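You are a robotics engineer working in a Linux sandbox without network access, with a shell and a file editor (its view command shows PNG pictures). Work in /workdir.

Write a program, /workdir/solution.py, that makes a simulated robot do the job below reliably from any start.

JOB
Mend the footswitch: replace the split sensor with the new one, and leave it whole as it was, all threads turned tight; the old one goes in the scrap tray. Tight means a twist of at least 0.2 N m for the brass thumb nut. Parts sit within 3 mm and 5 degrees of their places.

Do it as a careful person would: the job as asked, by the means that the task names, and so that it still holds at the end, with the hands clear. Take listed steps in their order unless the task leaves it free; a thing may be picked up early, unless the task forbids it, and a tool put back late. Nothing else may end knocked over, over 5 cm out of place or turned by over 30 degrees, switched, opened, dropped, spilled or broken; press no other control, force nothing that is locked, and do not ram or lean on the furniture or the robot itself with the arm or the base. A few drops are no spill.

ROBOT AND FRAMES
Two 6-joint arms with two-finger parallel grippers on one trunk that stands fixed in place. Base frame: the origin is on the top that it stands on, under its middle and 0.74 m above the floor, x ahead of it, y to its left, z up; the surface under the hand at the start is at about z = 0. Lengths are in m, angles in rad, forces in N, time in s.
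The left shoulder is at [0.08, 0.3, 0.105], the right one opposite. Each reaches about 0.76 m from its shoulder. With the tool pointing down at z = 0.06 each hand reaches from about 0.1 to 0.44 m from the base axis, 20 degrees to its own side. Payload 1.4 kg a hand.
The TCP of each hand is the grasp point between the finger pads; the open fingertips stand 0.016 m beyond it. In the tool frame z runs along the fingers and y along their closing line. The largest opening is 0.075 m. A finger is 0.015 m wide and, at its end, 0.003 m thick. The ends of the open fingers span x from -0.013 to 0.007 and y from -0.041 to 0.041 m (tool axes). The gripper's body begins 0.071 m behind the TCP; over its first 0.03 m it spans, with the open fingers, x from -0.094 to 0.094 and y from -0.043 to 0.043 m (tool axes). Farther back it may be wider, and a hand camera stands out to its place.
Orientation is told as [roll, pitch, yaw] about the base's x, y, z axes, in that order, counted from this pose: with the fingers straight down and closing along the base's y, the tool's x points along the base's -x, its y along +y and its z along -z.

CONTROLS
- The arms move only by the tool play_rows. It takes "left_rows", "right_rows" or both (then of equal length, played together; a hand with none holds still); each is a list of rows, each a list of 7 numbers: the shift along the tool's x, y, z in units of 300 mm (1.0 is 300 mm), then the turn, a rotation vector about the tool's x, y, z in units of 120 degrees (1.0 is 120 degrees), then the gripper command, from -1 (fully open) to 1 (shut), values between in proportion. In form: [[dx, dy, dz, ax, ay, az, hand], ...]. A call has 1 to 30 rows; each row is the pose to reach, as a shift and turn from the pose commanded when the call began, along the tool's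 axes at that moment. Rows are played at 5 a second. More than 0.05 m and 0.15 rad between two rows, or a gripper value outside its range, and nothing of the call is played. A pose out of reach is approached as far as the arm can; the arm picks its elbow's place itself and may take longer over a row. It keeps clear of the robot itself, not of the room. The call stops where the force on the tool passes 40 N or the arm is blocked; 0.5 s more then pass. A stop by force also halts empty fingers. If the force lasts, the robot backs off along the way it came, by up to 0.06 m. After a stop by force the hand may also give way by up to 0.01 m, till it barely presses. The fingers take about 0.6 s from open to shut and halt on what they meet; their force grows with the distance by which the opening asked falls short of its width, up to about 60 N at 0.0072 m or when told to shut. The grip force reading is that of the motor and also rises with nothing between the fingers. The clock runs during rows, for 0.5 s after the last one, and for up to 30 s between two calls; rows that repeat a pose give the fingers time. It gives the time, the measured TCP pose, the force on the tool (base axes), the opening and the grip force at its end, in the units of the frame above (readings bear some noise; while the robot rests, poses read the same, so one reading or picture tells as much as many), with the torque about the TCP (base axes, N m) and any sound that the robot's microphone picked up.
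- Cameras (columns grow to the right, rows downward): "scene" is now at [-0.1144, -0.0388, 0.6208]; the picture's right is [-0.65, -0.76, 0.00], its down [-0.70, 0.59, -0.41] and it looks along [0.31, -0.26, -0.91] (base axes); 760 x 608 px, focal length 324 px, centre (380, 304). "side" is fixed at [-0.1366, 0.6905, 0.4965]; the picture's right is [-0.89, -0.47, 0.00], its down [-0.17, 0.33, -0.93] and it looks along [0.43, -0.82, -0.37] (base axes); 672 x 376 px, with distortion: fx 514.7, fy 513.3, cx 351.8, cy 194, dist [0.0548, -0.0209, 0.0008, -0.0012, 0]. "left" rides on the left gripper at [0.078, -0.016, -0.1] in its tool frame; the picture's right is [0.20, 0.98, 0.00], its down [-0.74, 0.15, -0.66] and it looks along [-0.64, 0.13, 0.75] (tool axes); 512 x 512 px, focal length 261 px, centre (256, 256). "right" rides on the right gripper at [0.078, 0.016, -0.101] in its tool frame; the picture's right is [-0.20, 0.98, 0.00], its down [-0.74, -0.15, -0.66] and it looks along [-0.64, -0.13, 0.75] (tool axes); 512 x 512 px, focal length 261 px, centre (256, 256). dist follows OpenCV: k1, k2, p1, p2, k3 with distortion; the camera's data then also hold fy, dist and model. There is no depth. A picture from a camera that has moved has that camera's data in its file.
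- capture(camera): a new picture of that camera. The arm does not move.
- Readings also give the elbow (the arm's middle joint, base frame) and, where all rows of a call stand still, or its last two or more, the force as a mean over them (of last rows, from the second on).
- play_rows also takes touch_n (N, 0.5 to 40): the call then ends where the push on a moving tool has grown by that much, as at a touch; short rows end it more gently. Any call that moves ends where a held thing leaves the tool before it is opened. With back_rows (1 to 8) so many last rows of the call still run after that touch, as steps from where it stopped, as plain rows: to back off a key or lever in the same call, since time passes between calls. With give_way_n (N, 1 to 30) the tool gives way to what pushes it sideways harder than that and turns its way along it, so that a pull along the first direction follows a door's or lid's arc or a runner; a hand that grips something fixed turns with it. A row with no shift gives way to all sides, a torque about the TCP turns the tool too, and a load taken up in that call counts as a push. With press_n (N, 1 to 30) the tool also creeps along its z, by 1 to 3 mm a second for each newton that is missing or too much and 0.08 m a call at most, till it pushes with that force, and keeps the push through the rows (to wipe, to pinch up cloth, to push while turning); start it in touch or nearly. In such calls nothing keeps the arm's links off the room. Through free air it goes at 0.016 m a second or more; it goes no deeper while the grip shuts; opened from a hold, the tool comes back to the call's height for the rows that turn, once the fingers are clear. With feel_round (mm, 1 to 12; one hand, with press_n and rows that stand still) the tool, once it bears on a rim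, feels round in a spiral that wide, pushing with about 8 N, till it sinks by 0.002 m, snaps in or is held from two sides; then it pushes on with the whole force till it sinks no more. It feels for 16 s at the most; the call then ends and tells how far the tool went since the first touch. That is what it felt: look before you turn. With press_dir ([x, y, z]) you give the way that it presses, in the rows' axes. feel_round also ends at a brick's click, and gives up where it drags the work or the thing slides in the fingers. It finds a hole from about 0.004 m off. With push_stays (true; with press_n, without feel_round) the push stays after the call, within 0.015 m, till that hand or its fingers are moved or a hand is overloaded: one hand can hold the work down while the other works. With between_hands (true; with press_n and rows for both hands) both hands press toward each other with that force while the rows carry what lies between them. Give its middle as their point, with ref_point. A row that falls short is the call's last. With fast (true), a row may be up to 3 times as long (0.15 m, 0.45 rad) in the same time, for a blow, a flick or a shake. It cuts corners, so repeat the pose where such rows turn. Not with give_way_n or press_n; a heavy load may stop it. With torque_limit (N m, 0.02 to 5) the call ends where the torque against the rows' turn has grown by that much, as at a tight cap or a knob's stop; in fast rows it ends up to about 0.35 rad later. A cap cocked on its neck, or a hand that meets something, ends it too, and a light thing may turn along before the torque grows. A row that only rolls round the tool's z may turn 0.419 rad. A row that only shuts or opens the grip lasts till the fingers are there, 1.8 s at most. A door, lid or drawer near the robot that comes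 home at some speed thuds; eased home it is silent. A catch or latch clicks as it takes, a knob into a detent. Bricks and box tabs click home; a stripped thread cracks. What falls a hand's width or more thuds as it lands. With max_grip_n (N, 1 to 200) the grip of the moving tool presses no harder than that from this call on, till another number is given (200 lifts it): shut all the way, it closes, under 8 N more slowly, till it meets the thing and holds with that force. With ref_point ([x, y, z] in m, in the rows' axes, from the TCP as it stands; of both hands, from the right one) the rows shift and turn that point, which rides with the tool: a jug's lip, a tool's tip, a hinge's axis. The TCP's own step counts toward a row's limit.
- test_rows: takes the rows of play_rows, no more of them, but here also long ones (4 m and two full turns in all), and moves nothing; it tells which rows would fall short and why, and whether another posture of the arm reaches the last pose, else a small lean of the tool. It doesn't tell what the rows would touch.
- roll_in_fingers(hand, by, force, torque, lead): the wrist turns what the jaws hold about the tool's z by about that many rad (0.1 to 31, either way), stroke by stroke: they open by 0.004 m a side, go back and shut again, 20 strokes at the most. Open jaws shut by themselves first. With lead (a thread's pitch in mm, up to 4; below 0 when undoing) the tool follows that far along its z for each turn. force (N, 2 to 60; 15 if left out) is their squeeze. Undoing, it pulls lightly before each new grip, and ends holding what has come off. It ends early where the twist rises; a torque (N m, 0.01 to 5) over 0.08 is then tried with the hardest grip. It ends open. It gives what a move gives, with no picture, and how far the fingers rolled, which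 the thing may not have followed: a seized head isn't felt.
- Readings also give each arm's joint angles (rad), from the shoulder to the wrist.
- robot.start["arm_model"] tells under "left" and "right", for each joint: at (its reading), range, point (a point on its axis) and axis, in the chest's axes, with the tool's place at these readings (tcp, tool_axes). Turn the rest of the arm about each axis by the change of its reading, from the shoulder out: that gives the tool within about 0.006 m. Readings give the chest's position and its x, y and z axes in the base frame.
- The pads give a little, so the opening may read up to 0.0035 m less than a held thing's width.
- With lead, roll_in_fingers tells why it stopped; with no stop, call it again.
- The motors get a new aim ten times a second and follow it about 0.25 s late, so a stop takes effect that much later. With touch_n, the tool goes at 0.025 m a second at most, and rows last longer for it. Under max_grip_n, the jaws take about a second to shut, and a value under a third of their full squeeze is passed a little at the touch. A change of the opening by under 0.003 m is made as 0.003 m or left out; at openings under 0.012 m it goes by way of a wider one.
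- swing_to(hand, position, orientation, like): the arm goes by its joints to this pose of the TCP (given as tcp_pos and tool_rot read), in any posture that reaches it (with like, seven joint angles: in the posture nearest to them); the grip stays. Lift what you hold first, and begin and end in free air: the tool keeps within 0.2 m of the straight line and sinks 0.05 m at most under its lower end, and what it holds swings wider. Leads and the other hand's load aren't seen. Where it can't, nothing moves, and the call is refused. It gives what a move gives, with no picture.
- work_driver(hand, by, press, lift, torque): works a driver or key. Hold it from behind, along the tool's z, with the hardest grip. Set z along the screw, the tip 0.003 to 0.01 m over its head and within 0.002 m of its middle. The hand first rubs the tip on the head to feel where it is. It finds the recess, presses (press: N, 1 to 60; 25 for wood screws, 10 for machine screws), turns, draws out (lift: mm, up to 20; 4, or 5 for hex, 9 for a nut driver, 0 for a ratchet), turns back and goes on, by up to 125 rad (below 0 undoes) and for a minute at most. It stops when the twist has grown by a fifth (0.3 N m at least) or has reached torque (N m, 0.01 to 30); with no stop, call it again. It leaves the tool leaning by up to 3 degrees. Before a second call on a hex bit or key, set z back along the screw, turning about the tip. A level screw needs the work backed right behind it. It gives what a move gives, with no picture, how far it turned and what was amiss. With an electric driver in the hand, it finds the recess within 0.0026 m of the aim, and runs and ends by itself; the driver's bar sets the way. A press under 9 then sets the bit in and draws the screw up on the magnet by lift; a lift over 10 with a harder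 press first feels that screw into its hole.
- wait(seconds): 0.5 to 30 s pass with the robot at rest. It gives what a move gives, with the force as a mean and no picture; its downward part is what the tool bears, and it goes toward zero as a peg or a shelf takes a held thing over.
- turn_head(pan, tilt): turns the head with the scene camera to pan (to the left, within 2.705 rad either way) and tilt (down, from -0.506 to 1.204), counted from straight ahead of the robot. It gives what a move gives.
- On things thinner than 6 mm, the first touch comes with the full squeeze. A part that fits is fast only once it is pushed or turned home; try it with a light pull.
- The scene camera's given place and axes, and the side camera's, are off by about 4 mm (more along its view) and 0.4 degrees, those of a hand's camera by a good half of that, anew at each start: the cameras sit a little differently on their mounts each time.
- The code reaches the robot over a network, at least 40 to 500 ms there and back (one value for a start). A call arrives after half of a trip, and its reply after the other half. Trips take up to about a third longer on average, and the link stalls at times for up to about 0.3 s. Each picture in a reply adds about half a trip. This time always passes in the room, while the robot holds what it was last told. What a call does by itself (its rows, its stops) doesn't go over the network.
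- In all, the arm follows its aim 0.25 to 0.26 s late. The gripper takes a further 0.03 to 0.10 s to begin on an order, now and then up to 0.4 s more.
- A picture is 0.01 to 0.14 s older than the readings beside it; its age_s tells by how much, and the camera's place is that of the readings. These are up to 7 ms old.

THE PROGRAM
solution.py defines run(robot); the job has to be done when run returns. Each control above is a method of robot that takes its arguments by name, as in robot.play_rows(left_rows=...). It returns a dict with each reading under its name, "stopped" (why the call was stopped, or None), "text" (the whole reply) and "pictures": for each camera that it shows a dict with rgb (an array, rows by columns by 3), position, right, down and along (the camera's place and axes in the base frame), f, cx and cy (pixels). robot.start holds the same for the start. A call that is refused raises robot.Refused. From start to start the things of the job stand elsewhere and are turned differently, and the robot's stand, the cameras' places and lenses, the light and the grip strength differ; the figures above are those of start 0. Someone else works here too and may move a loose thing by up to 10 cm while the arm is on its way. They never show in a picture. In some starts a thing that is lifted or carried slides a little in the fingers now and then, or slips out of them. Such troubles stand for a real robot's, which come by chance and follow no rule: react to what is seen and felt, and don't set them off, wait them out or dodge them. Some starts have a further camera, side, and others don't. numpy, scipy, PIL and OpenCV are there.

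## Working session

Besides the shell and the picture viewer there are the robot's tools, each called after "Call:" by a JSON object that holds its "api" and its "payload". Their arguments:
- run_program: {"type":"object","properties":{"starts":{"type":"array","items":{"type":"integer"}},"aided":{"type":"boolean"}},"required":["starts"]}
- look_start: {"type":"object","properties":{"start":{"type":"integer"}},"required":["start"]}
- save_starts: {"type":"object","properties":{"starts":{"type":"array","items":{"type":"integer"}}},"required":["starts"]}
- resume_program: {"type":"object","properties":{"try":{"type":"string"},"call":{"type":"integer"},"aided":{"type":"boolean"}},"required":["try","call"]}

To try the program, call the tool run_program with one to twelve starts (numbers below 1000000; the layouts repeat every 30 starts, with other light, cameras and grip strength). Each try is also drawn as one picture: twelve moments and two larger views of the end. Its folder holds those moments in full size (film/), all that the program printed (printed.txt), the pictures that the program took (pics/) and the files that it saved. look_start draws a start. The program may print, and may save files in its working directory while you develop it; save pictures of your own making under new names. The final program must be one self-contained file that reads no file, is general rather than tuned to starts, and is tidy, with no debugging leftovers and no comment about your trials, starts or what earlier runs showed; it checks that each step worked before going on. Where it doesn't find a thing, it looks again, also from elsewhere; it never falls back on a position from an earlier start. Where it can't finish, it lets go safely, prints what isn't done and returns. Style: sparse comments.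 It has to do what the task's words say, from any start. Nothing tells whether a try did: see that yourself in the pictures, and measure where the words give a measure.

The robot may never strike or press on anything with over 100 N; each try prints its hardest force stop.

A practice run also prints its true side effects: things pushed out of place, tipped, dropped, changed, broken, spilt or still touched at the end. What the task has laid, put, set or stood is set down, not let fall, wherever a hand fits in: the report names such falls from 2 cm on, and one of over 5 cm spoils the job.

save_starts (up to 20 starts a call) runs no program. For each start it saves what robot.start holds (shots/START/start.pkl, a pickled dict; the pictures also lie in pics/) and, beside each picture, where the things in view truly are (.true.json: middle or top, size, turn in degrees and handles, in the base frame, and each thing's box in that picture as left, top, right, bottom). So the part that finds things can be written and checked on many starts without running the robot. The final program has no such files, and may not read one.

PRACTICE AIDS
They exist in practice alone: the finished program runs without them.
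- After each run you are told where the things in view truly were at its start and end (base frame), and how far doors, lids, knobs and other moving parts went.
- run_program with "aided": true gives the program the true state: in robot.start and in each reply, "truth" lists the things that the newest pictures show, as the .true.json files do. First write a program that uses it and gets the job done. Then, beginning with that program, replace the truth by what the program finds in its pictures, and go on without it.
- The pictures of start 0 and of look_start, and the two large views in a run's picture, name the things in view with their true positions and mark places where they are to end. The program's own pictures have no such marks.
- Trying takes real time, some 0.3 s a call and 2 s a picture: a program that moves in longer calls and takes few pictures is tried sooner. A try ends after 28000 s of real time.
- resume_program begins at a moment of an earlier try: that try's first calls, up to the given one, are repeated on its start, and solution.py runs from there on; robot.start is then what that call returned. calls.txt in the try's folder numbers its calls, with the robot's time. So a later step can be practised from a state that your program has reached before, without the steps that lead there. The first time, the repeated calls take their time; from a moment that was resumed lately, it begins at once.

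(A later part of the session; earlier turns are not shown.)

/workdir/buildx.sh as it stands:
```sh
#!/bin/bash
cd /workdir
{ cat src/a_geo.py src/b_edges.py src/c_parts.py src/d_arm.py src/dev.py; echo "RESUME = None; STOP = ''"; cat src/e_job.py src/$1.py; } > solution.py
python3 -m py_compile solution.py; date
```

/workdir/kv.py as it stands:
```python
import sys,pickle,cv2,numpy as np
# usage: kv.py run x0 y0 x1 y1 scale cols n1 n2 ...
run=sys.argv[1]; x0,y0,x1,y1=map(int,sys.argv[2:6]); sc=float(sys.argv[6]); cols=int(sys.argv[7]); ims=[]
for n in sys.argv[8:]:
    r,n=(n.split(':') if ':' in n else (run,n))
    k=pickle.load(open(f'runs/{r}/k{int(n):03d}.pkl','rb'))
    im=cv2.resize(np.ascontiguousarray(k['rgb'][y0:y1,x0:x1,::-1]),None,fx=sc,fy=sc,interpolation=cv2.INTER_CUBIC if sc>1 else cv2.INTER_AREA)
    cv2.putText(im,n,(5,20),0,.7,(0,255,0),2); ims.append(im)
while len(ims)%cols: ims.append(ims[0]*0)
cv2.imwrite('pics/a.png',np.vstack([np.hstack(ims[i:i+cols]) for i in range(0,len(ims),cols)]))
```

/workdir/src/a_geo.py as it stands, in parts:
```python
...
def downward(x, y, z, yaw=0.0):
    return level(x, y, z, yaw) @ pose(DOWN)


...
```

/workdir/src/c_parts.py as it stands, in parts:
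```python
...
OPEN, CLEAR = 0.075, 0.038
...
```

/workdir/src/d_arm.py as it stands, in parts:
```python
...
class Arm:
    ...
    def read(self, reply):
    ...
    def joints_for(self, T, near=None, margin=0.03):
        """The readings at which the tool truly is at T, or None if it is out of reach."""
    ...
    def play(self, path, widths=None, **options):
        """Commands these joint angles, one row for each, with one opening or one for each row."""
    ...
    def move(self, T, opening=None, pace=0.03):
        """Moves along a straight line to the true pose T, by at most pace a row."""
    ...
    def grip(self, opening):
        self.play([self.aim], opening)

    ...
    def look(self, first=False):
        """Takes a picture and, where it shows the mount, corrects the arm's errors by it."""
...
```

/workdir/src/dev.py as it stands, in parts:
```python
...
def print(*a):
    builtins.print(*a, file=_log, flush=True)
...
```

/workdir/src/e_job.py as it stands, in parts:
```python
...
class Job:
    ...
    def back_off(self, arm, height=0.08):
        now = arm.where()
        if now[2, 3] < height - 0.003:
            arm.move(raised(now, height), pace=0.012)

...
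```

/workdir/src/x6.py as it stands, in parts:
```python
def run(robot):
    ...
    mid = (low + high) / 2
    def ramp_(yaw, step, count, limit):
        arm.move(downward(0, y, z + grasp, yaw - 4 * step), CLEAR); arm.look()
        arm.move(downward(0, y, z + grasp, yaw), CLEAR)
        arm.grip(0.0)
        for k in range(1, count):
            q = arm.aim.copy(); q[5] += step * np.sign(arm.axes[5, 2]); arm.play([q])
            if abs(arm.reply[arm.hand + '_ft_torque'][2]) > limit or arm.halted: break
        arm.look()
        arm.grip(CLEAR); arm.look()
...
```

```bash
cd /workdir; grep -v "  pic \|refine" runs/014_start0/log.txt | sed 's/F \[.*\] M/M/' | cut -c1-330 | awk 'NR<30 || 1' | sed 's/play r 1  //' 
```

```text
  sight [0.7 -92.9 69.6|-0.2 -2.0 -90.1] was [0.7 -93.0 69.6|-0.2 -2.0 -90.1] (185, 202)
  365s [0.0 -91.9 77.4|-0.3 -2.0 -90.1] aim-q [ -3.  -5. -11.   4.  -1.  -3.] w39.6 M -0.01 G 0.1  
  371s play r 28  [-1.6 -96.4 79.9|0.2 0.2 99.8] aim-q [-10.  -1.   2.   2.   1.  -8.] w39.6 M -0.04 G 0.1  
  sight [-0.9 -98.0 80.5|0.3 0.6 99.9] was [-1.6 -96.4 79.9|0.2 0.2 99.8] (207, 253)
  372s play r 3  [0.2 -94.6 55.0|0.0 -0.1 99.8] aim-q [-5.  7.  3. -1. -3. -3.] w39.6 M 0.01 G 0.0  
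  380s play r 27 {'fast': True, 'torque_limit': 0.12} [0.2 -97.2 55.2|0.1 0.3 99.7] aim-q [-10.  -9.   7.   6.  -1.  -9.] w38.3 M -0.01 G 0.0  
  388s play r 27 {'fast': True, 'torque_limit': 0.12} [-0.8 -94.8 54.5|-0.4 -0.1 99.6] aim-q [-12.   4.  -1.   6.  -1. -13.] w38.3 M -0.01 G 0.1  
  397s play r 27 {'fast': True, 'torque_limit': 0.12} [-0.9 -97.8 54.2|0.0 0.5 99.4] aim-q [ -7.  -2.   3.   6.  -3. -12.] w38.3 M 0.01 G 0.2  
  403s play r 27 {'fast': True, 'torque_limit': 0.12} [0.2 -95.2 53.1|-0.3 -0.1 99.6] aim-q [-12.  -3.   4.   7.  -2. -13.] w37.6 M -0.04 G 0.1  
  411s play r 27 {'fast': True, 'torque_limit': 0.12} [-0.7 -96.2 52.5|-0.1 0.3 99.7] aim-q [-12.  -0.   1.   7.   1. -11.] w38.1 M -0.05 G 0.0  
  419s play r 27 {'fast': True, 'torque_limit': 0.12} [-0.3 -96.7 52.1|-0.3 -0.3 99.6] aim-q [-1. -3.  6.  3.  2. -2.] w38.1 M -0.02 G 0.1  
  427s play r 27 {'fast': True, 'torque_limit': 0.12} [-0.2 -97.0 51.6|-0.1 0.4 99.4] aim-q [-11.  -3.   4.   7.  -1. -16.] w37.8 M 0.01 G 0.0  
  435s play r 27 {'fast': True, 'torque_limit': 0.12} [0.4 -94.5 49.4|-0.1 -0.1 99.5] aim-q [-16.  -6.   2.  10.  -2. -19.] w38.3 M -0.03 G 0.0  
  440s play r 27 {'fast': True, 'torque_limit': 0.12} [-1.3 -101.5 48.7|-0.0 -1.7 -99.7] aim-q [  368.  -145.   117.    43.   -22. -3112.] w25.3 M -0.12 G 16.2 stopped in row 11 (right hand): the torque grew by the amount asked; the commanded pose is now the measured one ['stopped in row 11 (right hand): the torque grew by the a
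  441s play r 0 restart [-1.0 -101.5 48.7|0.1 -1.7 -99.8] aim-q [ 0.  1. -1.  2.  1. -2.] w25.1 M -0.02 G 16.7  
  442s [-1.0 -101.6 48.7|0.1 -1.7 -99.8] aim-q [ 0.  1. -1.  2.  1. -2.] w38.1 M 0.02 G 0.1  
  sight [-0.1 -99.7 48.9|0.0 -1.3 -99.7] was [-1.0 -101.6 48.7|0.1 -1.7 -99.8] (171, 187)
height 0.03218259792218954
--- tighten
  445s play r 15  [-0.6 -97.1 49.5|0.1 0.2 -0.5] aim-q [ 7. -9.  6.  3.  6. -2.] w38.1 M -0.04 G 0.1  
  sight [-2.2 -98.6 50.0|0.2 0.1 -0.6] was [-0.6 -97.1 49.5|0.1 0.2 -0.5] (204, 222)
  446s [0.5 -97.5 50.3|-0.3 -0.0 -6.7] aim-q [-6.  6. -5. -4.  1. -1.] w38.1 M 0.04 G 0.1  
  447s [0.9 -98.2 50.3|-0.4 0.1 -6.8] aim-q [-5.  2. -1. -5. -2. -2.] w25.7 M 0.07 G 60.5  
  448s [0.9 -98.1 50.3|-0.4 0.1 -6.9] aim-q [-5.  2. -1. -5. -2. 20.] w25.7 M 0.13 G 60.3  
  449s [0.8 -98.3 50.3|-0.4 0.1 -7.6] aim-q [-3.  2. -1. -5. -2. 37.] w25.7 M 0.26 G 59.9  
  450s [1.2 -97.9 50.3|-0.5 0.0 -8.4] aim-q [-3.  2. -1. -4. -3. 46.] w25.7 M 0.23 G 60.3  
  450s [0.8 -98.0 50.1|-0.5 -0.1 -9.8] aim-q [ 1.  4. -3. -1. -4. 53.] w25.7 M 0.24 G 59.9  
  451s [1.1 -97.6 50.1|-0.6 -0.1 -10.8] aim-q [ 1.  3. -2. -2. -5. 60.] w25.7 M 0.25 G 60.3  
  452s [1.3 -97.2 50.2|-0.9 -0.0 -12.3] aim-q [  1.   2.  -1.  -2. -10.  58.] w25.7 M 0.28 G 60.3  
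  452s [1.6 -97.1 50.1|-1.1 -0.1 -13.5] aim-q [  1.   2.  -1.  -0. -14.  63.] w25.7 M 0.32 G 59.9  
  453s [1.4 -97.0 50.0|-1.3 -0.0 -14.6] aim-q [  2.   0.  -0.  -1. -17.  70.] w26.0 M 0.4 G 60.0  
  454s [1.4 -96.9 50.2|-1.5 -0.1 -16.1] aim-q [  4.   1.  -0.  -1. -20.  70.] w26.0 M 0.37 G 60.2  
  455s [1.4 -96.9 50.1|-1.6 -0.2 -17.3] aim-q [  6.   2.  -1.   1. -23.  76.] w26.0 M 0.37 G 60.0  
  456s [1.4 -96.7 50.1|-2.0 -0.2 -18.6] aim-q [  5.   1.  -1.  -0. -29.  78.] w26.0 M 0.41 G 59.9  
  456s [1.7 -96.9 50.0|-2.1 -0.4 -19.7] aim-q [  7.   2.  -2.   3. -32.  85.] w26.0 M 0.43 G 59.9  
  sight [1.5 -97.3 50.0|-2.3 -0.3 -19.4] was [1.7 -96.9 50.0|-2.1 -0.4 -19.7] (187, 208)
  458s [3.0 -92.4 50.0|-1.8 -0.3 -23.3] aim-q [  3.   1.  -1.  -0. -25.  14.] w38.1 M 0.01 G 0.9  
  sight [3.3 -92.3 49.9|-1.7 -0.4 -23.5] was [3.0 -92.4 50.0|-1.8 -0.3 -23.3] (185, 209)
--- loosen
  459s play r 3  [-1.8 -97.3 49.9|-0.1 0.2 -44.3] aim-q [-1. -4.  4.  2. -5.  8.] w38.1 M 0.02 G 0.1  
  sight [-0.7 -95.7 49.8|0.2 0.2 -44.1] was [-1.8 -97.3 49.9|-0.1 0.2 -44.3] (189, 230)
  460s [-1.7 -96.7 49.8|-0.2 0.1 -40.4] aim-q [  4.  10. -12.  -1.   1.  -1.] w38.1 M 0.01 G 0.0  
  461s [-0.7 -95.9 49.6|0.3 0.2 -40.3] aim-q [  5.   8. -10.  -0.  11.   2.] w24.9 M -0.04 G 60.4  
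  461s [-0.7 -95.8 49.7|0.3 0.2 -40.2] aim-q [  5.   8. -10.  -1.  11. -12.] w24.9 M -0.06 G 59.9  
  462s [-0.7 -95.9 49.7|0.3 0.2 -40.1] aim-q [  5.   8. -10.  -1.  11. -26.] w24.9 M -0.21 G 60.0  
  463s [-0.8 -95.9 49.7|0.2 0.2 -39.8] aim-q [  3.   7.  -9.  -1.   9. -36.] w24.9 M -0.22 G 60.0  
  464s [-0.8 -96.2 49.7|0.3 0.2 -39.3] aim-q [  4.   8. -10.  -0.  11. -41.] w24.9 M -0.25 G 59.6  
  464s [-0.8 -96.1 49.7|0.3 0.4 -38.7] aim-q [  3.   4.  -6.  -3.  12. -48.] w24.9 M -0.3 G 60.2  
  465s [-0.8 -96.6 49.5|0.6 0.4 -38.1] aim-q [  5.   3.  -7.  -1.  16. -50.] w24.9 M -0.27 G 59.2  
  466s [-0.6 -96.2 49.5|0.5 0.4 -37.3] aim-q [  1.   3.  -6.  -1.  16. -56.] w24.9 M -0.33 G 60.1  
  467s [-0.7 -96.5 49.5|0.7 0.3 -36.5] aim-q [  1.   4.  -7.   0.  17. -57.] w24.9 M -0.33 G 59.8  
  468s [-0.9 -96.5 49.4|0.6 0.4 -35.6] aim-q [ -2.   2.  -6.  -1.  16. -59.] w24.9 M -0.28 G 60.3  
  468s [-1.1 -97.2 49.5|0.9 0.4 -34.6] aim-q [  1.   3.  -6.  -1.  22. -53.] w24.9 M -0.26 G 59.9  
  469s [-1.2 -97.4 49.4|1.0 0.3 -33.6] aim-q [  0.   3.  -6.   0.  24. -52.] w24.9 M -0.35 G 59.9  
  470s [-1.0 -97.1 49.4|1.1 0.3 -32.6] aim-q [ -3.   2.  -6.   1.  25. -53.] w24.9 M -0.27 G 59.9  
  470s [-1.2 -97.4 49.4|1.1 0.3 -31.9] aim-q [ -4.   2.  -6.   1.  24. -57.] w24.9 M -0.28 G 59.6  
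  471s [-1.3 -97.6 49.4|1.2 0.3 -31.2] aim-q [ -4.   1.  -5.   0.  26. -59.] w24.9 M -0.28 G 60.4  
  472s [-1.4 -98.0 49.5|1.4 0.2 -29.9] aim-q [ -5.   2.  -5.   1.  29. -52.] w24.9 M -0.22 G 59.7  
  473s [-1.4 -97.9 49.5|1.5 0.2 -29.1] aim-q [ -6.   2.  -5.   1.  31. -54.] w24.9 M -0.17 G 60.3  
  474s [-1.5 -98.1 49.5|1.8 0.2 -28.1] aim-q [ -5.   2.  -6.   1.  37. -51.] w24.9 M -0.17 G 59.9  
  474s [-1.6 -98.0 49.4|1.7 0.3 -27.1] aim-q [ -9.   1.  -4.  -0.  36. -51.] w24.9 M -0.2 G 60.4  
  475s [-1.7 -98.2 49.4|1.9 0.2 -26.3] aim-q [ -9.   1.  -4.  -0.  37. -53.] w24.9 M -0.22 G 59.7  
  476s [-1.7 -98.3 49.4|2.1 0.2 -25.3] aim-q [ -9.   0.  -4.  -0.  42. -50.] w24.9 M -0.16 G 60.1  
  476s [-1.6 -98.3 49.3|2.2 0.1 -24.4] aim-q [-10.   2.  -5.   2.  44. -51.] w25.1 M -0.22 G 59.8  
  477s [-1.6 -98.3 49.3|2.3 0.1 -23.7] aim-q [-11.   1.  -5.   1.  46. -55.] w25.1 M -0.15 G 60.0  
  478s [-1.7 -98.5 49.3|2.6 0.0 -22.8] aim-q [-10.   1.  -5.   1.  51. -53.] w25.1 M -0.16 G 60.4  
  479s [-1.6 -98.5 49.5|2.7 0.0 -22.0] aim-q [-11.   1.  -4.  -0.  52. -56.] w25.1 M -0.11 G 60.0  
  sight [-1.2 -97.2 49.4|3.0 0.1 -22.0] was [-1.6 -98.5 49.5|2.7 0.0 -22.0] (192, 211)
  480s [-3.4 -102.5 49.1|1.9 0.0 -20.0] aim-q [ -8.   1.  -5.   1.  33. -17.] w38.3 M -0.04 G 1.4  
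  sight [-3.5 -102.9 49.2|1.8 -0.0 -20.0] was [-3.4 -102.5 49.1|1.9 0.0 -20.0] (195, 216)
--- tighten hard
  482s play r 6  [-0.8 -97.9 49.7|-0.0 -0.1 20.1] aim-q [10. -4.  3.  6.  6.  1.] w38.1 M 0.03 G 0.1  
  sight [-1.4 -100.3 50.1|-0.3 -0.0 19.9] was [-0.8 -97.9 49.7|-0.0 -0.1 20.1] (206, 221)
  483s play r 2  [-0.8 -97.7 49.6|-0.0 0.0 10.7] aim-q [ -2.   8. -10.  -3.  -5.   7.] w38.1 M 0.01 G 0.1  
  484s [-0.9 -98.3 49.8|0.0 -0.2 10.7] aim-q [  2.  11. -11.  -1.  -3.  10.] w25.1 M 0.07 G 60.0  
  485s [-0.8 -98.0 49.7|0.0 -0.2 9.8] aim-q [  3.   9. -10.  -0.  -3.  35.] w25.1 M 0.12 G 59.5  
  485s [-0.2 -97.3 49.8|-0.2 -0.0 8.0] aim-q [ 2.  5. -6. -1. -8. 43.] w25.1 M 0.15 G 60.0  
  486s [-0.3 -97.1 49.8|-0.3 -0.2 6.0] aim-q [ 6.  6. -6.  1. -9. 52.] w25.1 M 0.21 G 59.9  
  487s [-0.2 -97.0 49.8|-0.7 -0.2 4.0] aim-q [  7.   6.  -6.   4. -15.  58.] w25.1 M 0.3 G 59.5  
  488s [-0.1 -96.5 49.5|-0.9 -0.1 2.0] aim-q [  8.   4.  -5.   5. -18.  64.] w25.1 M 0.29 G 60.3  
  488s [-0.1 -96.1 49.6|-1.1 -0.1 0.2] aim-q [ 10.   3.  -5.   6. -22.  75.] w25.1 M 0.37 G 60.0  
  489s [-0.2 -96.0 49.5|-1.6 -0.2 -2.3] aim-q [ 11.   4.  -6.   9. -31.  73.] w25.1 M 0.36 G 60.0  
  490s [-0.6 -95.9 49.5|-1.9 -0.2 -4.0] aim-q [ 13.   3.  -6.   9. -36.  84.] w25.1 M 0.44 G 60.2  
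  491s [-0.5 -95.7 49.4|-2.3 -0.2 -5.9] aim-q [ 13.   4.  -6.  11. -43.  91.] w25.3 M 0.4 G 60.3  
  491s [-0.6 -95.6 49.4|-2.5 -0.2 -7.8] aim-q [ 15.   3.  -5.  11. -47. 101.] w25.3 M 0.45 G 60.4  
  492s [-0.5 -95.4 49.3|-3.0 -0.4 -10.0] aim-q [ 16.   4.  -6.  14. -55. 102.] w25.3 M 0.52 G 59.6  
  493s [-0.3 -95.4 49.3|-3.2 -0.5 -11.8] aim-q [ 18.   3.  -6.  15. -60. 113.] w25.3 M 0.6 G 60.1  
  494s [0.0 -95.0 49.3|-3.9 -0.8 -16.4] aim-q [ 22.   2.  -5.  16. -72.  77.] w25.3 M 0.21 G 59.9  
  494s [0.2 -94.9 49.2|-4.2 -1.0 -18.8] aim-q [ 24.   2.  -4.  16. -79.  78.] w25.3 M 0.17 G 59.7  
  495s [-0.0 -94.7 49.4|-4.7 -1.0 -20.7] aim-q [ 23.   1.  -3.  14. -88.  83.] w25.3 M 0.23 G 59.6  
  496s [-0.2 -94.5 49.7|-5.0 -1.2 -23.0] aim-q [ 26.   4.  -4.  13. -94.  86.] w25.5 M 0.29 G 59.8  
  497s [0.3 -94.6 49.6|-5.5 -1.5 -25.0] aim-q [  25.    2.   -2.   13. -103.   90.] w25.5 M 0.26 G 59.7  
  498s [0.0 -94.3 49.9|-5.9 -1.7 -27.0] aim-q [  25.    5.   -4.   12. -111.   95.] w25.5 M 0.33 G 60.1  
  498s [0.3 -94.4 49.6|-6.1 -2.0 -28.9] aim-q [  28.    4.   -4.   13. -115.  105.] w25.5 M 0.33 G 60.0  
  499s [0.2 -94.1 49.7|-6.3 -2.1 -31.1] aim-q [  30.    3.   -3.   10. -121.  108.] w25.5 M 0.34 G 60.2  
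  500s [0.5 -94.1 49.7|-6.8 -2.5 -33.1] aim-q [  29.    4.   -3.   10. -130.  112.] w25.5 M 0.46 G 60.1  
  500s [0.5 -93.9 49.8|-7.2 -2.8 -35.3] aim-q [  29.    5.   -3.    7. -139.  113.] w25.7 M 0.4 G 59.7  
  501s [0.8 -93.4 50.0|-7.5 -3.1 -37.8] aim-q [  30.    5.   -2.    4. -146.  109.] w25.7 M 0.44 G 60.3  
  502s [1.1 -93.3 50.1|-7.5 -3.4 -40.0] aim-q [  33.    6.   -2.    3. -149.  113.] w25.7 M 0.46 G 59.7  
  503s [1.1 -93.1 50.1|-7.9 -3.6 -42.0] aim-q [  33.    5.   -1.   -1. -157.  117.] w25.7 M 0.42 G 59.9  
  504s [1.4 -92.8 50.3|-8.1 -4.1 -44.6] aim-q [  35.    7.   -1.   -3. -163.  114.] w25.7 M 0.41 G 59.7  
  504s [1.6 -92.4 50.4|-8.4 -4.4 -47.2] aim-q [  35.    6.    1.   -9. -171.  108.] w25.7 M 0.36 G 60.0  
  505s [2.1 -91.7 50.2|-8.5 -4.7 -49.4] aim-q [  35.    6.    0.  -11. -175.  108.] w25.7 M 0.38 G 59.9  
  506s [2.5 -90.8 50.3|-8.6 -5.2 -52.0] aim-q [  35.    8.   -1.  -14. -180.  101.] w25.7 M 0.33 G 59.8  
  507s [2.9 -90.5 50.3|-8.8 -5.6 -54.0] aim-q [  34.    9.   -1.  -16. -186.  105.] w25.7 M 0.34 G 60.0  
  508s [2.9 -90.3 50.4|-8.8 -5.8 -55.5] aim-q [  35.    9.   -1.  -20. -189.  120.] w25.7 M 0.51 G 60.3  
  508s [2.9 -90.4 50.4|-9.1 -6.0 -56.9] aim-q [  35.    8.    0.  -24. -194.  135.] w26.0 M 0.72 G 59.9  
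  509s [3.0 -89.9 50.4|-9.1 -6.3 -58.4] aim-q [  35.   10.   -1.  -26. -197.  148.] w26.0 M 0.76 G 60.0  
  510s [3.2 -89.0 50.7|-9.3 -6.6 -60.8] aim-q [  34.    9.    1.  -34. -202.  143.] w26.2 M 0.81 G 59.8  
  511s [2.9 -88.4 50.6|-9.5 -6.9 -63.2] aim-q [  33.    9.    1.  -41. -209.  139.] w26.4 M 0.71 G 59.9  
  sight [0.2 -89.1 50.7|-10.2 -7.2 -62.9] was [2.9 -88.4 50.6|-9.5 -6.9 -63.2] (159, 209)
  512s [22.1 -51.7 51.3|-1.4 -0.9 -69.0] aim-q [  0.  10.  -2. -18. -21.  14.] w38.5 M 0.02 G 0.2  
  sight [23.7 -52.4 51.5|-0.9 -0.9 -69.1] was [22.1 -51.7 51.3|-1.4 -0.9 -69.0] (263, 273)
  513s play r 3  [22.4 -51.1 79.9|-1.0 -0.7 -69.0] aim-q [ -3.  -4. -10.   1.   6.  -7.] w38.5 M -0.03 G 0.0  
```

```bash
cd /workdir && ls runs/014_start0/*.pkl; python3 kv.py 014_start0 130 150 400 400 1.6 3 3 4 7 9 10 11
```

```text
runs/014_start0/k000.pkl
runs/014_start0/k001.pkl
runs/014_start0/k002.pkl
runs/014_start0/k003.pkl
runs/014_start0/k004.pkl
runs/014_start0/k005.pkl
runs/014_start0/k006.pkl
runs/014_start0/k007.pkl
runs/014_start0/k008.pkl
runs/014_start0/k009.pkl
runs/014_start0/k010.pkl
runs/014_start0/k011.pkl
```

View /workdir/pics/a.png

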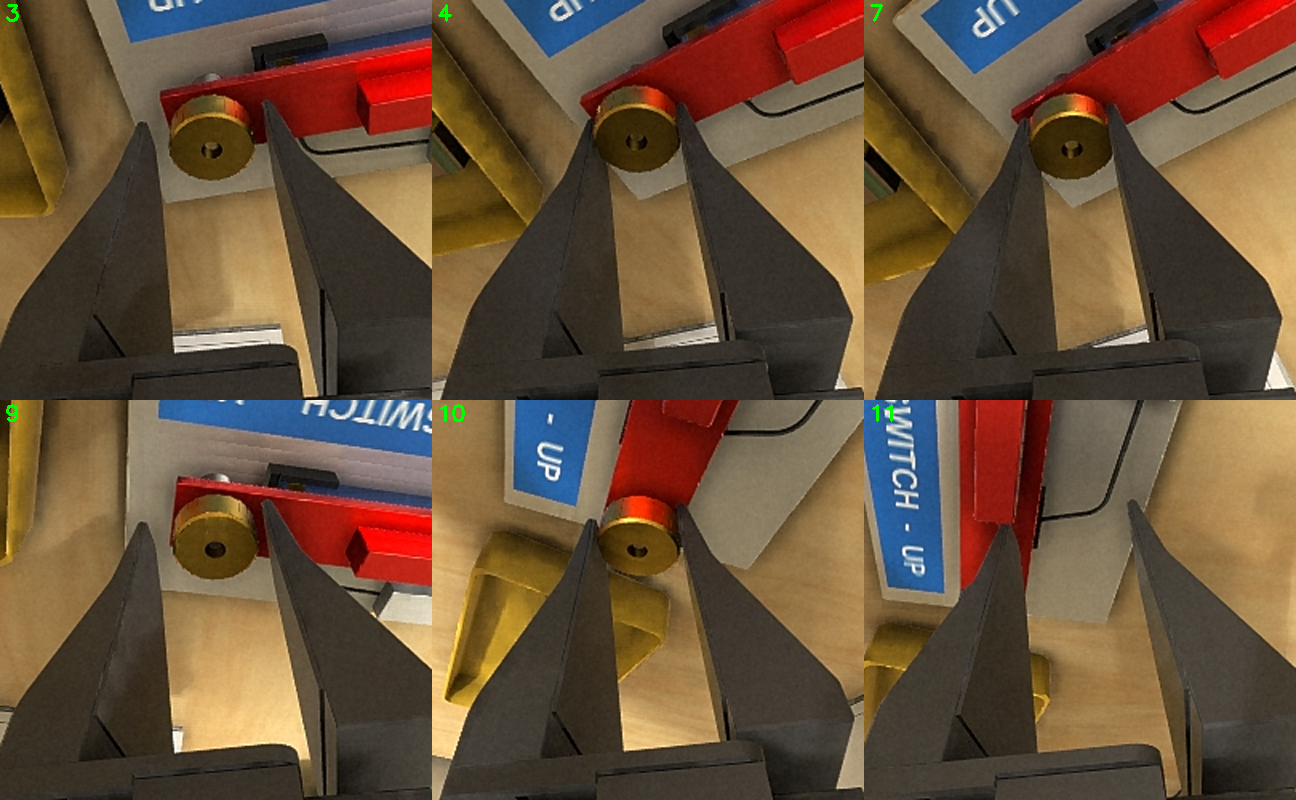

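```bash
cd /workdir && python3 - <<'EOF'
s=open('src/x6.py').read()
i=s.index("    def ramp_(")
s=s[:i]+'''    def nut_yaw():
        arm.look()
        t = [(t['yaw'], t['centre'][2]) for t in job.robot.last_truth if t['name'] == 'brass thumb nut' and t['centre'][1] < -0.3]
        m = [(t['yaw'], t['centre'][:2]) for t in job.robot.last_truth if t['name'] == 'sensor mount']
        print('TRUTH', t, m)
    def ramp_(yaw, step, count, limit):
        arm.move(downward(0, y, z + grasp, yaw - 4 * step), CLEAR); arm.look()
        arm.move(downward(0, y, z + grasp, yaw), CLEAR); nut_yaw()
        arm.grip(0.0)
        for k in range(1, count):
            arm.play([arm.joints_for(downward(0, y, z + grasp, yaw + k * step))])
            if k % 2 == 0: nut_yaw()
            if abs(arm.reply[arm.hand + '_ft_torque'][2]) > limit or arm.halted: break
        nut_yaw()
        arm.grip(CLEAR); nut_yaw()
    print('--- tighten'); ramp_(mid + 0.3, -0.04, 25, 0.42)
    print('--- loosen'); ramp_(mid - 0.3, 0.04, 14, 2)
    print('--- tighten hard'); ramp_(mid + 0.6, -0.05, 32, 2)
    job.back_off(arm)
'''
open('src/x6.py','w').write(s)
EOF
./buildx.sh x6
```

```text
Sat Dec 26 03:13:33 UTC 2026
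```

Call:
{"api": "resume_program", "payload": {"try": "013_start0", "call": 230, "aided": true}}

```text
start 0: the program ran to its end; ended at 510 s after 132 calls; force stops 0; side effects: none; picture: runs/015_start0/film.png
truly, at the start (base frame, m): sensor middle [0.256, 0.031, 0.008], turned 166.0 degrees; red pressure bar middle [0.257, -0.29, 0.037], turned -90.0 degrees; brass thumb nut middle [0.257, -0.193, 0.039], turned -90.0 degrees; brass thumb nut middle [0.257, -0.387, 0.039], turned -90.0 degrees; split sensor middle [0.257, -0.29, 0.019], turned -90.0 degrees; scrap tray top [0.225, -0.55, 0.004], turned -101.0 degrees; yellow lead middle [0.344, 0.29, 0.003]; red lead middle [0.344, 0.36, 0.003]; green lead middle [0.344, 0.22, 0.003]; sensor mount middle [0.257, -0.29, 0.022], turned -90.0 degrees; teal t-shirt middle [0.53, -0.166, 0.046], its own corners (two of the hem, then the upper outer ends) [[0.629, -0.209, 0.002], [0.597, -0.19, 0.002], [0.627, -0.127, 0.031], [0.626, -0.14, 0.004]], the middle of its top edge [0.472, -0.145, 0.079], 13% lying open; yellow jack plug middle [0.217, 0.312, 0.007], turned -96.0 degrees; yellow jack plug middle [0.217, 0.268, 0.007], turned -114.0 degrees; red jack plug middle [0.217, 0.338, 0.007], turned -95.0 degrees; green jack plug middle [0.217, 0.242, 0.007], turned -111.0 degrees; red jack plug middle [0.217, 0.382, 0.007], turned -95.0 degrees
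truly, at the end (base frame, m): sensor middle [0.256, -0.289, 0.019], turned 90.0 degrees; red pressure bar middle [0.256, -0.289, 0.037], turned -90.0 degrees; brass thumb nut middle [0.257, -0.193, 0.039], turned 122.0 degrees; brass thumb nut middle [0.256, -0.387, 0.039], turned 15.0 degrees; split sensor middle [0.225, -0.54, 0.012], turned -102.0 degrees; scrap tray top [0.225, -0.55, 0.004], turned -101.0 degrees; sensor mount middle [0.256, -0.29, 0.022], turned -90.0 degrees; yellow lead middle [0.344, 0.29, 0.003]; red lead middle [0.344, 0.36, 0.003]; green lead middle [0.344, 0.22, 0.003]; scrap tray middle [0.225, -0.55, 0.014], turned -101.0 degrees; yellow jack plug middle [0.217, 0.312, 0.007], turned -96.0 degrees; yellow jack plug middle [0.217, 0.268, 0.007], turned -114.0 degrees; red jack plug middle [0.217, 0.338, 0.007], turned -95.0 degrees; green jack plug middle [0.217, 0.242, 0.007], turned -111.0 degrees; red jack plug middle [0.217, 0.382, 0.007], turned -95.0 degrees
```

```bash
cd /workdir; sed -n '/--- tighten/,$p' runs/015_start0/log.txt | grep -v "  pic \|refine\|sight" | sed 's/play r 1  //; s/\[[^|]*|[^ ]* [^ ]* /[/; s/aim-q \[.* \(.*\)\] w/\1 w/' | cut -c1-130
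```

```text
--- tighten
  445s play r 15  [2.8] -6. w38.1 F [2.0, -1.4, 0.6] M -0.05 G 0.1  
  446s play r 2  [-6.3] 8. w38.1 F [-1.4, 1.5, 0.1] M 0.03 G 0.0  
TRUTH [(47.0, 0.039)] [(-90.0, [0.256, -0.29])]
  447s [-5.9] 6. w25.7 F [-0.2, 1.4, 0.1] M 0.02 G 60.1  
  448s [-6.7] 25. w25.7 F [1.6, 1.6, 0.5] M 0.2 G 60.4  
  449s [-8.7] 28. w25.7 F [-0.6, 0.5, 0.6] M 0.16 G 59.8  
TRUTH [(44.0, 0.039)] [(-90.0, [0.256, -0.29])]
  450s [-11.0] 31. w25.7 F [-0.1, 0.2, 1.3] M 0.19 G 59.4  
  450s [-13.2] 36. w25.7 F [-1.9, 0.7, -0.6] M 0.28 G 60.0  
TRUTH [(40.0, 0.039)] [(-90.0, [0.256, -0.29])]
  451s [-14.7] 45. w25.7 F [0.0, -1.1, 0.8] M 0.3 G 60.3  
  452s [-16.8] 46. w25.7 F [-0.2, -0.8, 0.0] M 0.3 G 60.3  
TRUTH [(37.0, 0.039)] [(-90.0, [0.256, -0.29])]
  453s [-18.9] 51. w25.7 F [-0.3, 0.3, -0.8] M 0.37 G 59.8  
  454s [-20.9] 55. w25.7 F [-0.6, -1.1, 0.3] M 0.39 G 59.6  
TRUTH [(33.0, 0.039)] [(-90.0, [0.256, -0.29])]
  455s [-23.1] 55. w25.7 F [-0.1, -0.7, 0.1] M 0.41 G 59.9  
  456s [-26.1] 48. w25.7 F [-0.4, 0.1, -0.6] M 0.37 G 59.8  
TRUTH [(32.0, 0.039)] [(-90.0, [0.256, -0.29])]
  456s [-29.0] 38. w25.5 F [-0.9, -0.1, 1.2] M 0.26 G 59.8  
  457s [-31.3] 38. w25.3 F [0.1, 0.4, 0.4] M 0.28 G 59.9  
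TRUTH [(31.0, 0.039)] [(-90.0, [0.256, -0.29])]
  458s [-34.5] 25. w25.3 F [-1.0, -0.5, 0.1] M 0.17 G 60.0  
  459s [-36.9] 24. w24.9 F [0.6, 0.5, -0.3] M 0.08 G 60.1  
TRUTH [(31.0, 0.039)] [(-90.0, [0.256, -0.29])]
  460s [-38.5] 34. w24.9 F [1.2, -0.4, 0.7] M 0.24 G 60.1  
  460s [-40.2] 42. w24.6 F [0.5, -1.4, 0.4] M 0.29 G 60.0  
TRUTH [(31.0, 0.039)] [(-90.0, [0.256, -0.29])]
  461s [-41.5] 56. w24.6 F [1.0, -0.3, 0.2] M 0.44 G 60.0  
TRUTH [(30.0, 0.039)] [(-90.0, [0.256, -0.29])]
  462s [-44.0] 13. w37.6 F [1.5, -0.3, -1.0] M 0.05 G 0.2  
TRUTH [(30.0, 0.039)] [(-90.0, [0.256, -0.29])]
--- loosen
  464s [-49.9] 5. w37.6 F [1.1, 0.1, -0.8] M 0.04 G 0.0  
  465s play r 2  [-40.5] -4. w37.6 F [-0.9, -0.5, -0.8] M -0.04 G 0.0  
TRUTH [(30.0, 0.039)] [(-90.0, [0.256, -0.29])]
  466s [-40.7] -4. w24.9 F [-1.1, -0.5, 0.5] M -0.05 G 60.5  
  466s [-40.6] -30. w24.9 F [0.5, 0.7, -1.0] M -0.22 G 60.0  
  467s [-39.5] -48. w24.9 F [-0.4, -0.4, -1.2] M -0.44 G 59.7  
TRUTH [(31.0, 0.039)] [(-90.0, [0.256, -0.29])]
  468s [-37.0] -45. w24.9 F [-0.3, 1.1, 0.1] M -0.42 G 60.6  
  469s [-34.7] -44. w24.9 F [-0.3, 0.5, 1.9] M -0.33 G 59.7  
TRUTH [(36.0, 0.039)] [(-90.0, [0.256, -0.29])]
  470s [-31.6] -32. w24.9 F [-0.5, -0.3, 0.6] M -0.28 G 60.4  
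  470s [-29.1] -29. w24.9 F [-1.6, -0.3, -0.4] M -0.21 G 60.5  
TRUTH [(42.0, 0.039)] [(-90.0, [0.256, -0.29])]
  471s [-26.8] -28. w24.9 F [-0.6, -0.6, 0.7] M -0.15 G 60.2  
  472s [-24.1] -22. w24.9 F [-0.2, 0.0, 1.3] M -0.12 G 59.7  
TRUTH [(47.0, 0.039)] [(-90.0, [0.256, -0.29])]
  473s [-21.3] -15. w24.9 F [-0.6, -0.9, 1.6] M -0.17 G 60.7  
  474s [-19.2] -15. w24.9 F [-0.3, -0.3, 0.5] M -0.14 G 59.9  
TRUTH [(52.0, 0.039)] [(-90.0, [0.256, -0.29])]
  475s [-16.6] -11. w24.9 F [-0.5, -1.1, 0.4] M -0.12 G 60.0  
  476s [-14.7] -18. w24.9 F [-0.6, -1.5, 0.2] M -0.11 G 59.7  
TRUTH [(56.0, 0.039)] [(-90.0, [0.256, -0.29])]
  476s [-12.1] -11. w24.9 F [0.2, 0.1, -0.8] M -0.06 G 60.1  
TRUTH [(59.0, 0.039)] [(-90.0, [0.256, -0.29])]
  478s [-11.3] -4. w37.8 F [-0.4, 0.4, 0.1] M -0.01 G 0.1  
TRUTH [(59.0, 0.039)] [(-90.0, [0.256, -0.29])]
--- tighten hard
  479s play r 5  [22.3] -6. w37.8 F [0.5, -0.3, 0.7] M 0.0 G 0.0  
  480s play r 2  [10.7] 2. w37.8 F [0.7, 0.0, 0.0] M 0.02 G 0.0  
TRUTH [(59.0, 0.039)] [(-90.0, [0.256, -0.29])]
  482s [10.9] 3. w25.7 F [-1.9, 1.1, 0.3] M 0.06 G 60.4  
  482s [9.4] 21. w25.7 F [-1.1, 0.3, 0.1] M 0.08 G 59.7  
  483s [6.9] 26. w25.7 F [-0.8, -0.3, 0.1] M 0.06 G 60.5  
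TRUTH [(55.0, 0.039)] [(-90.0, [0.256, -0.29])]
  484s [4.1] 27. w25.7 F [-0.5, 0.5, 1.0] M 0.06 G 60.5  
  485s [1.4] 30. w25.7 F [-0.4, 0.1, 0.2] M 0.11 G 59.7  
TRUTH [(49.0, 0.039)] [(-90.0, [0.256, -0.29])]
  486s [-1.0] 35. w25.7 F [-1.4, -0.9, -0.2] M 0.18 G 60.0  
  486s [-3.6] 38. w25.7 F [-3.1, -1.5, -0.5] M 0.28 G 59.7  
TRUTH [(44.0, 0.039)] [(-90.0, [0.256, -0.29])]
  487s [-6.3] 43. w25.7 F [0.6, 2.1, 0.0] M 0.3 G 59.8  
  488s [-9.1] 42. w25.7 F [-1.8, -1.2, 0.4] M 0.32 G 60.2  
TRUTH [(39.0, 0.039)] [(-90.0, [0.256, -0.29])]
  489s [-11.5] 49. w25.7 F [0.4, -1.5, -0.1] M 0.33 G 59.9  
  490s [-14.2] 52. w25.7 F [-1.5, 0.4, -0.6] M 0.39 G 60.3  
TRUTH [(34.0, 0.039)] [(-90.0, [0.256, -0.29])]
  491s [-16.7] 57. w25.7 F [1.8, -0.1, 0.5] M 0.47 G 60.1  
  492s [-19.3] 64. w25.7 F [-0.1, 0.2, -0.5] M 0.46 G 59.9  
TRUTH [(29.0, 0.039)] [(-90.0, [0.256, -0.29])]
  492s [-21.7] 70. w25.7 F [2.3, 0.6, -0.4] M 0.57 G 60.0  
  493s [-24.4] 73. w25.7 F [-0.6, -0.8, 0.1] M 0.55 G 60.0  
TRUTH [(25.0, 0.039)] [(-90.0, [0.256, -0.29])]
  494s [-27.7] 69. w25.7 F [-0.6, -1.1, -0.5] M 0.52 G 59.6  
  495s [-31.2] 59. w25.7 F [0.6, -0.9, -0.6] M 0.4 G 59.8  
TRUTH [(25.0, 0.039)] [(-90.0, [0.256, -0.29])]
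  496s [-35.0] 45. w25.5 F [-0.3, 0.4, -0.3] M 0.32 G 60.2  
  496s [-38.2] 40. w25.3 F [0.4, 0.6, 0.6] M 0.18 G 60.0  
TRUTH [(25.0, 0.039)] [(-90.0, [0.256, -0.29])]
  498s [-41.9] 27. w25.1 F [1.0, -1.3, 0.7] M 0.17 G 59.9  
  498s [-44.9] 25. w24.9 F [-0.4, -1.4, 0.5] M 0.06 G 60.7  
TRUTH [(25.0, 0.039)] [(-90.0, [0.256, -0.29])]
  499s [-46.6] 41. w24.6 F [1.2, -1.3, 0.5] M 0.24 G 59.7  
  500s [-47.9] 63. w24.6 F [1.3, 0.5, 0.3] M 0.53 G 59.6  
TRUTH [(24.0, 0.039)] [(-90.0, [0.256, -0.29])]
  501s [-49.9] 76. w24.6 F [0.2, -1.1, 1.1] M 0.7 G 60.0  
  502s [-52.6] 79. w24.6 F [1.9, -0.6, -0.3] M 0.67 G 60.2  
TRUTH [(21.0, 0.039)] [(-90.0, [0.256, -0.29])]
  502s [-55.0] 89. w24.6 F [0.6, 1.4, 0.6] M 0.7 G 60.1  
  503s [-57.8] 88. w24.9 F [-0.6, 1.0, -0.6] M 0.76 G 59.7  
TRUTH [(17.0, 0.039)] [(-90.0, [0.256, -0.29])]
  504s [-60.4] 93. w24.9 F [1.7, -1.2, 1.1] M 0.84 G 60.2  
  505s [-63.2] 94. w25.1 F [0.0, -0.8, -0.7] M 0.74 G 60.0  
TRUTH [(15.0, 0.039)] [(-90.0, [0.256, -0.29])]
  506s [-66.9] 85. w25.3 F [0.3, -0.6, -0.3] M 0.64 G 60.1  
  506s [-70.2] 76. w25.5 F [1.9, -2.2, 0.1] M 0.67 G 60.3  
TRUTH [(15.0, 0.039)] [(-90.0, [0.256, -0.29])]
  507s [-73.5] 71. w25.5 F [-0.6, -0.7, 0.3] M 0.5 G 60.3  
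TRUTH [(15.0, 0.039)] [(-90.0, [0.256, -0.29])]
  508s [-77.4] 5. w37.6 F [1.9, 0.6, 0.2] M 0.01 G 0.0  
TRUTH [(15.0, 0.039)] [(-90.0, [0.256, -0.29])]
  510s play r 3  [-77.1] -5. w37.6 F [0.2, -0.4, -0.9] M 0.01 G 0.1  
```

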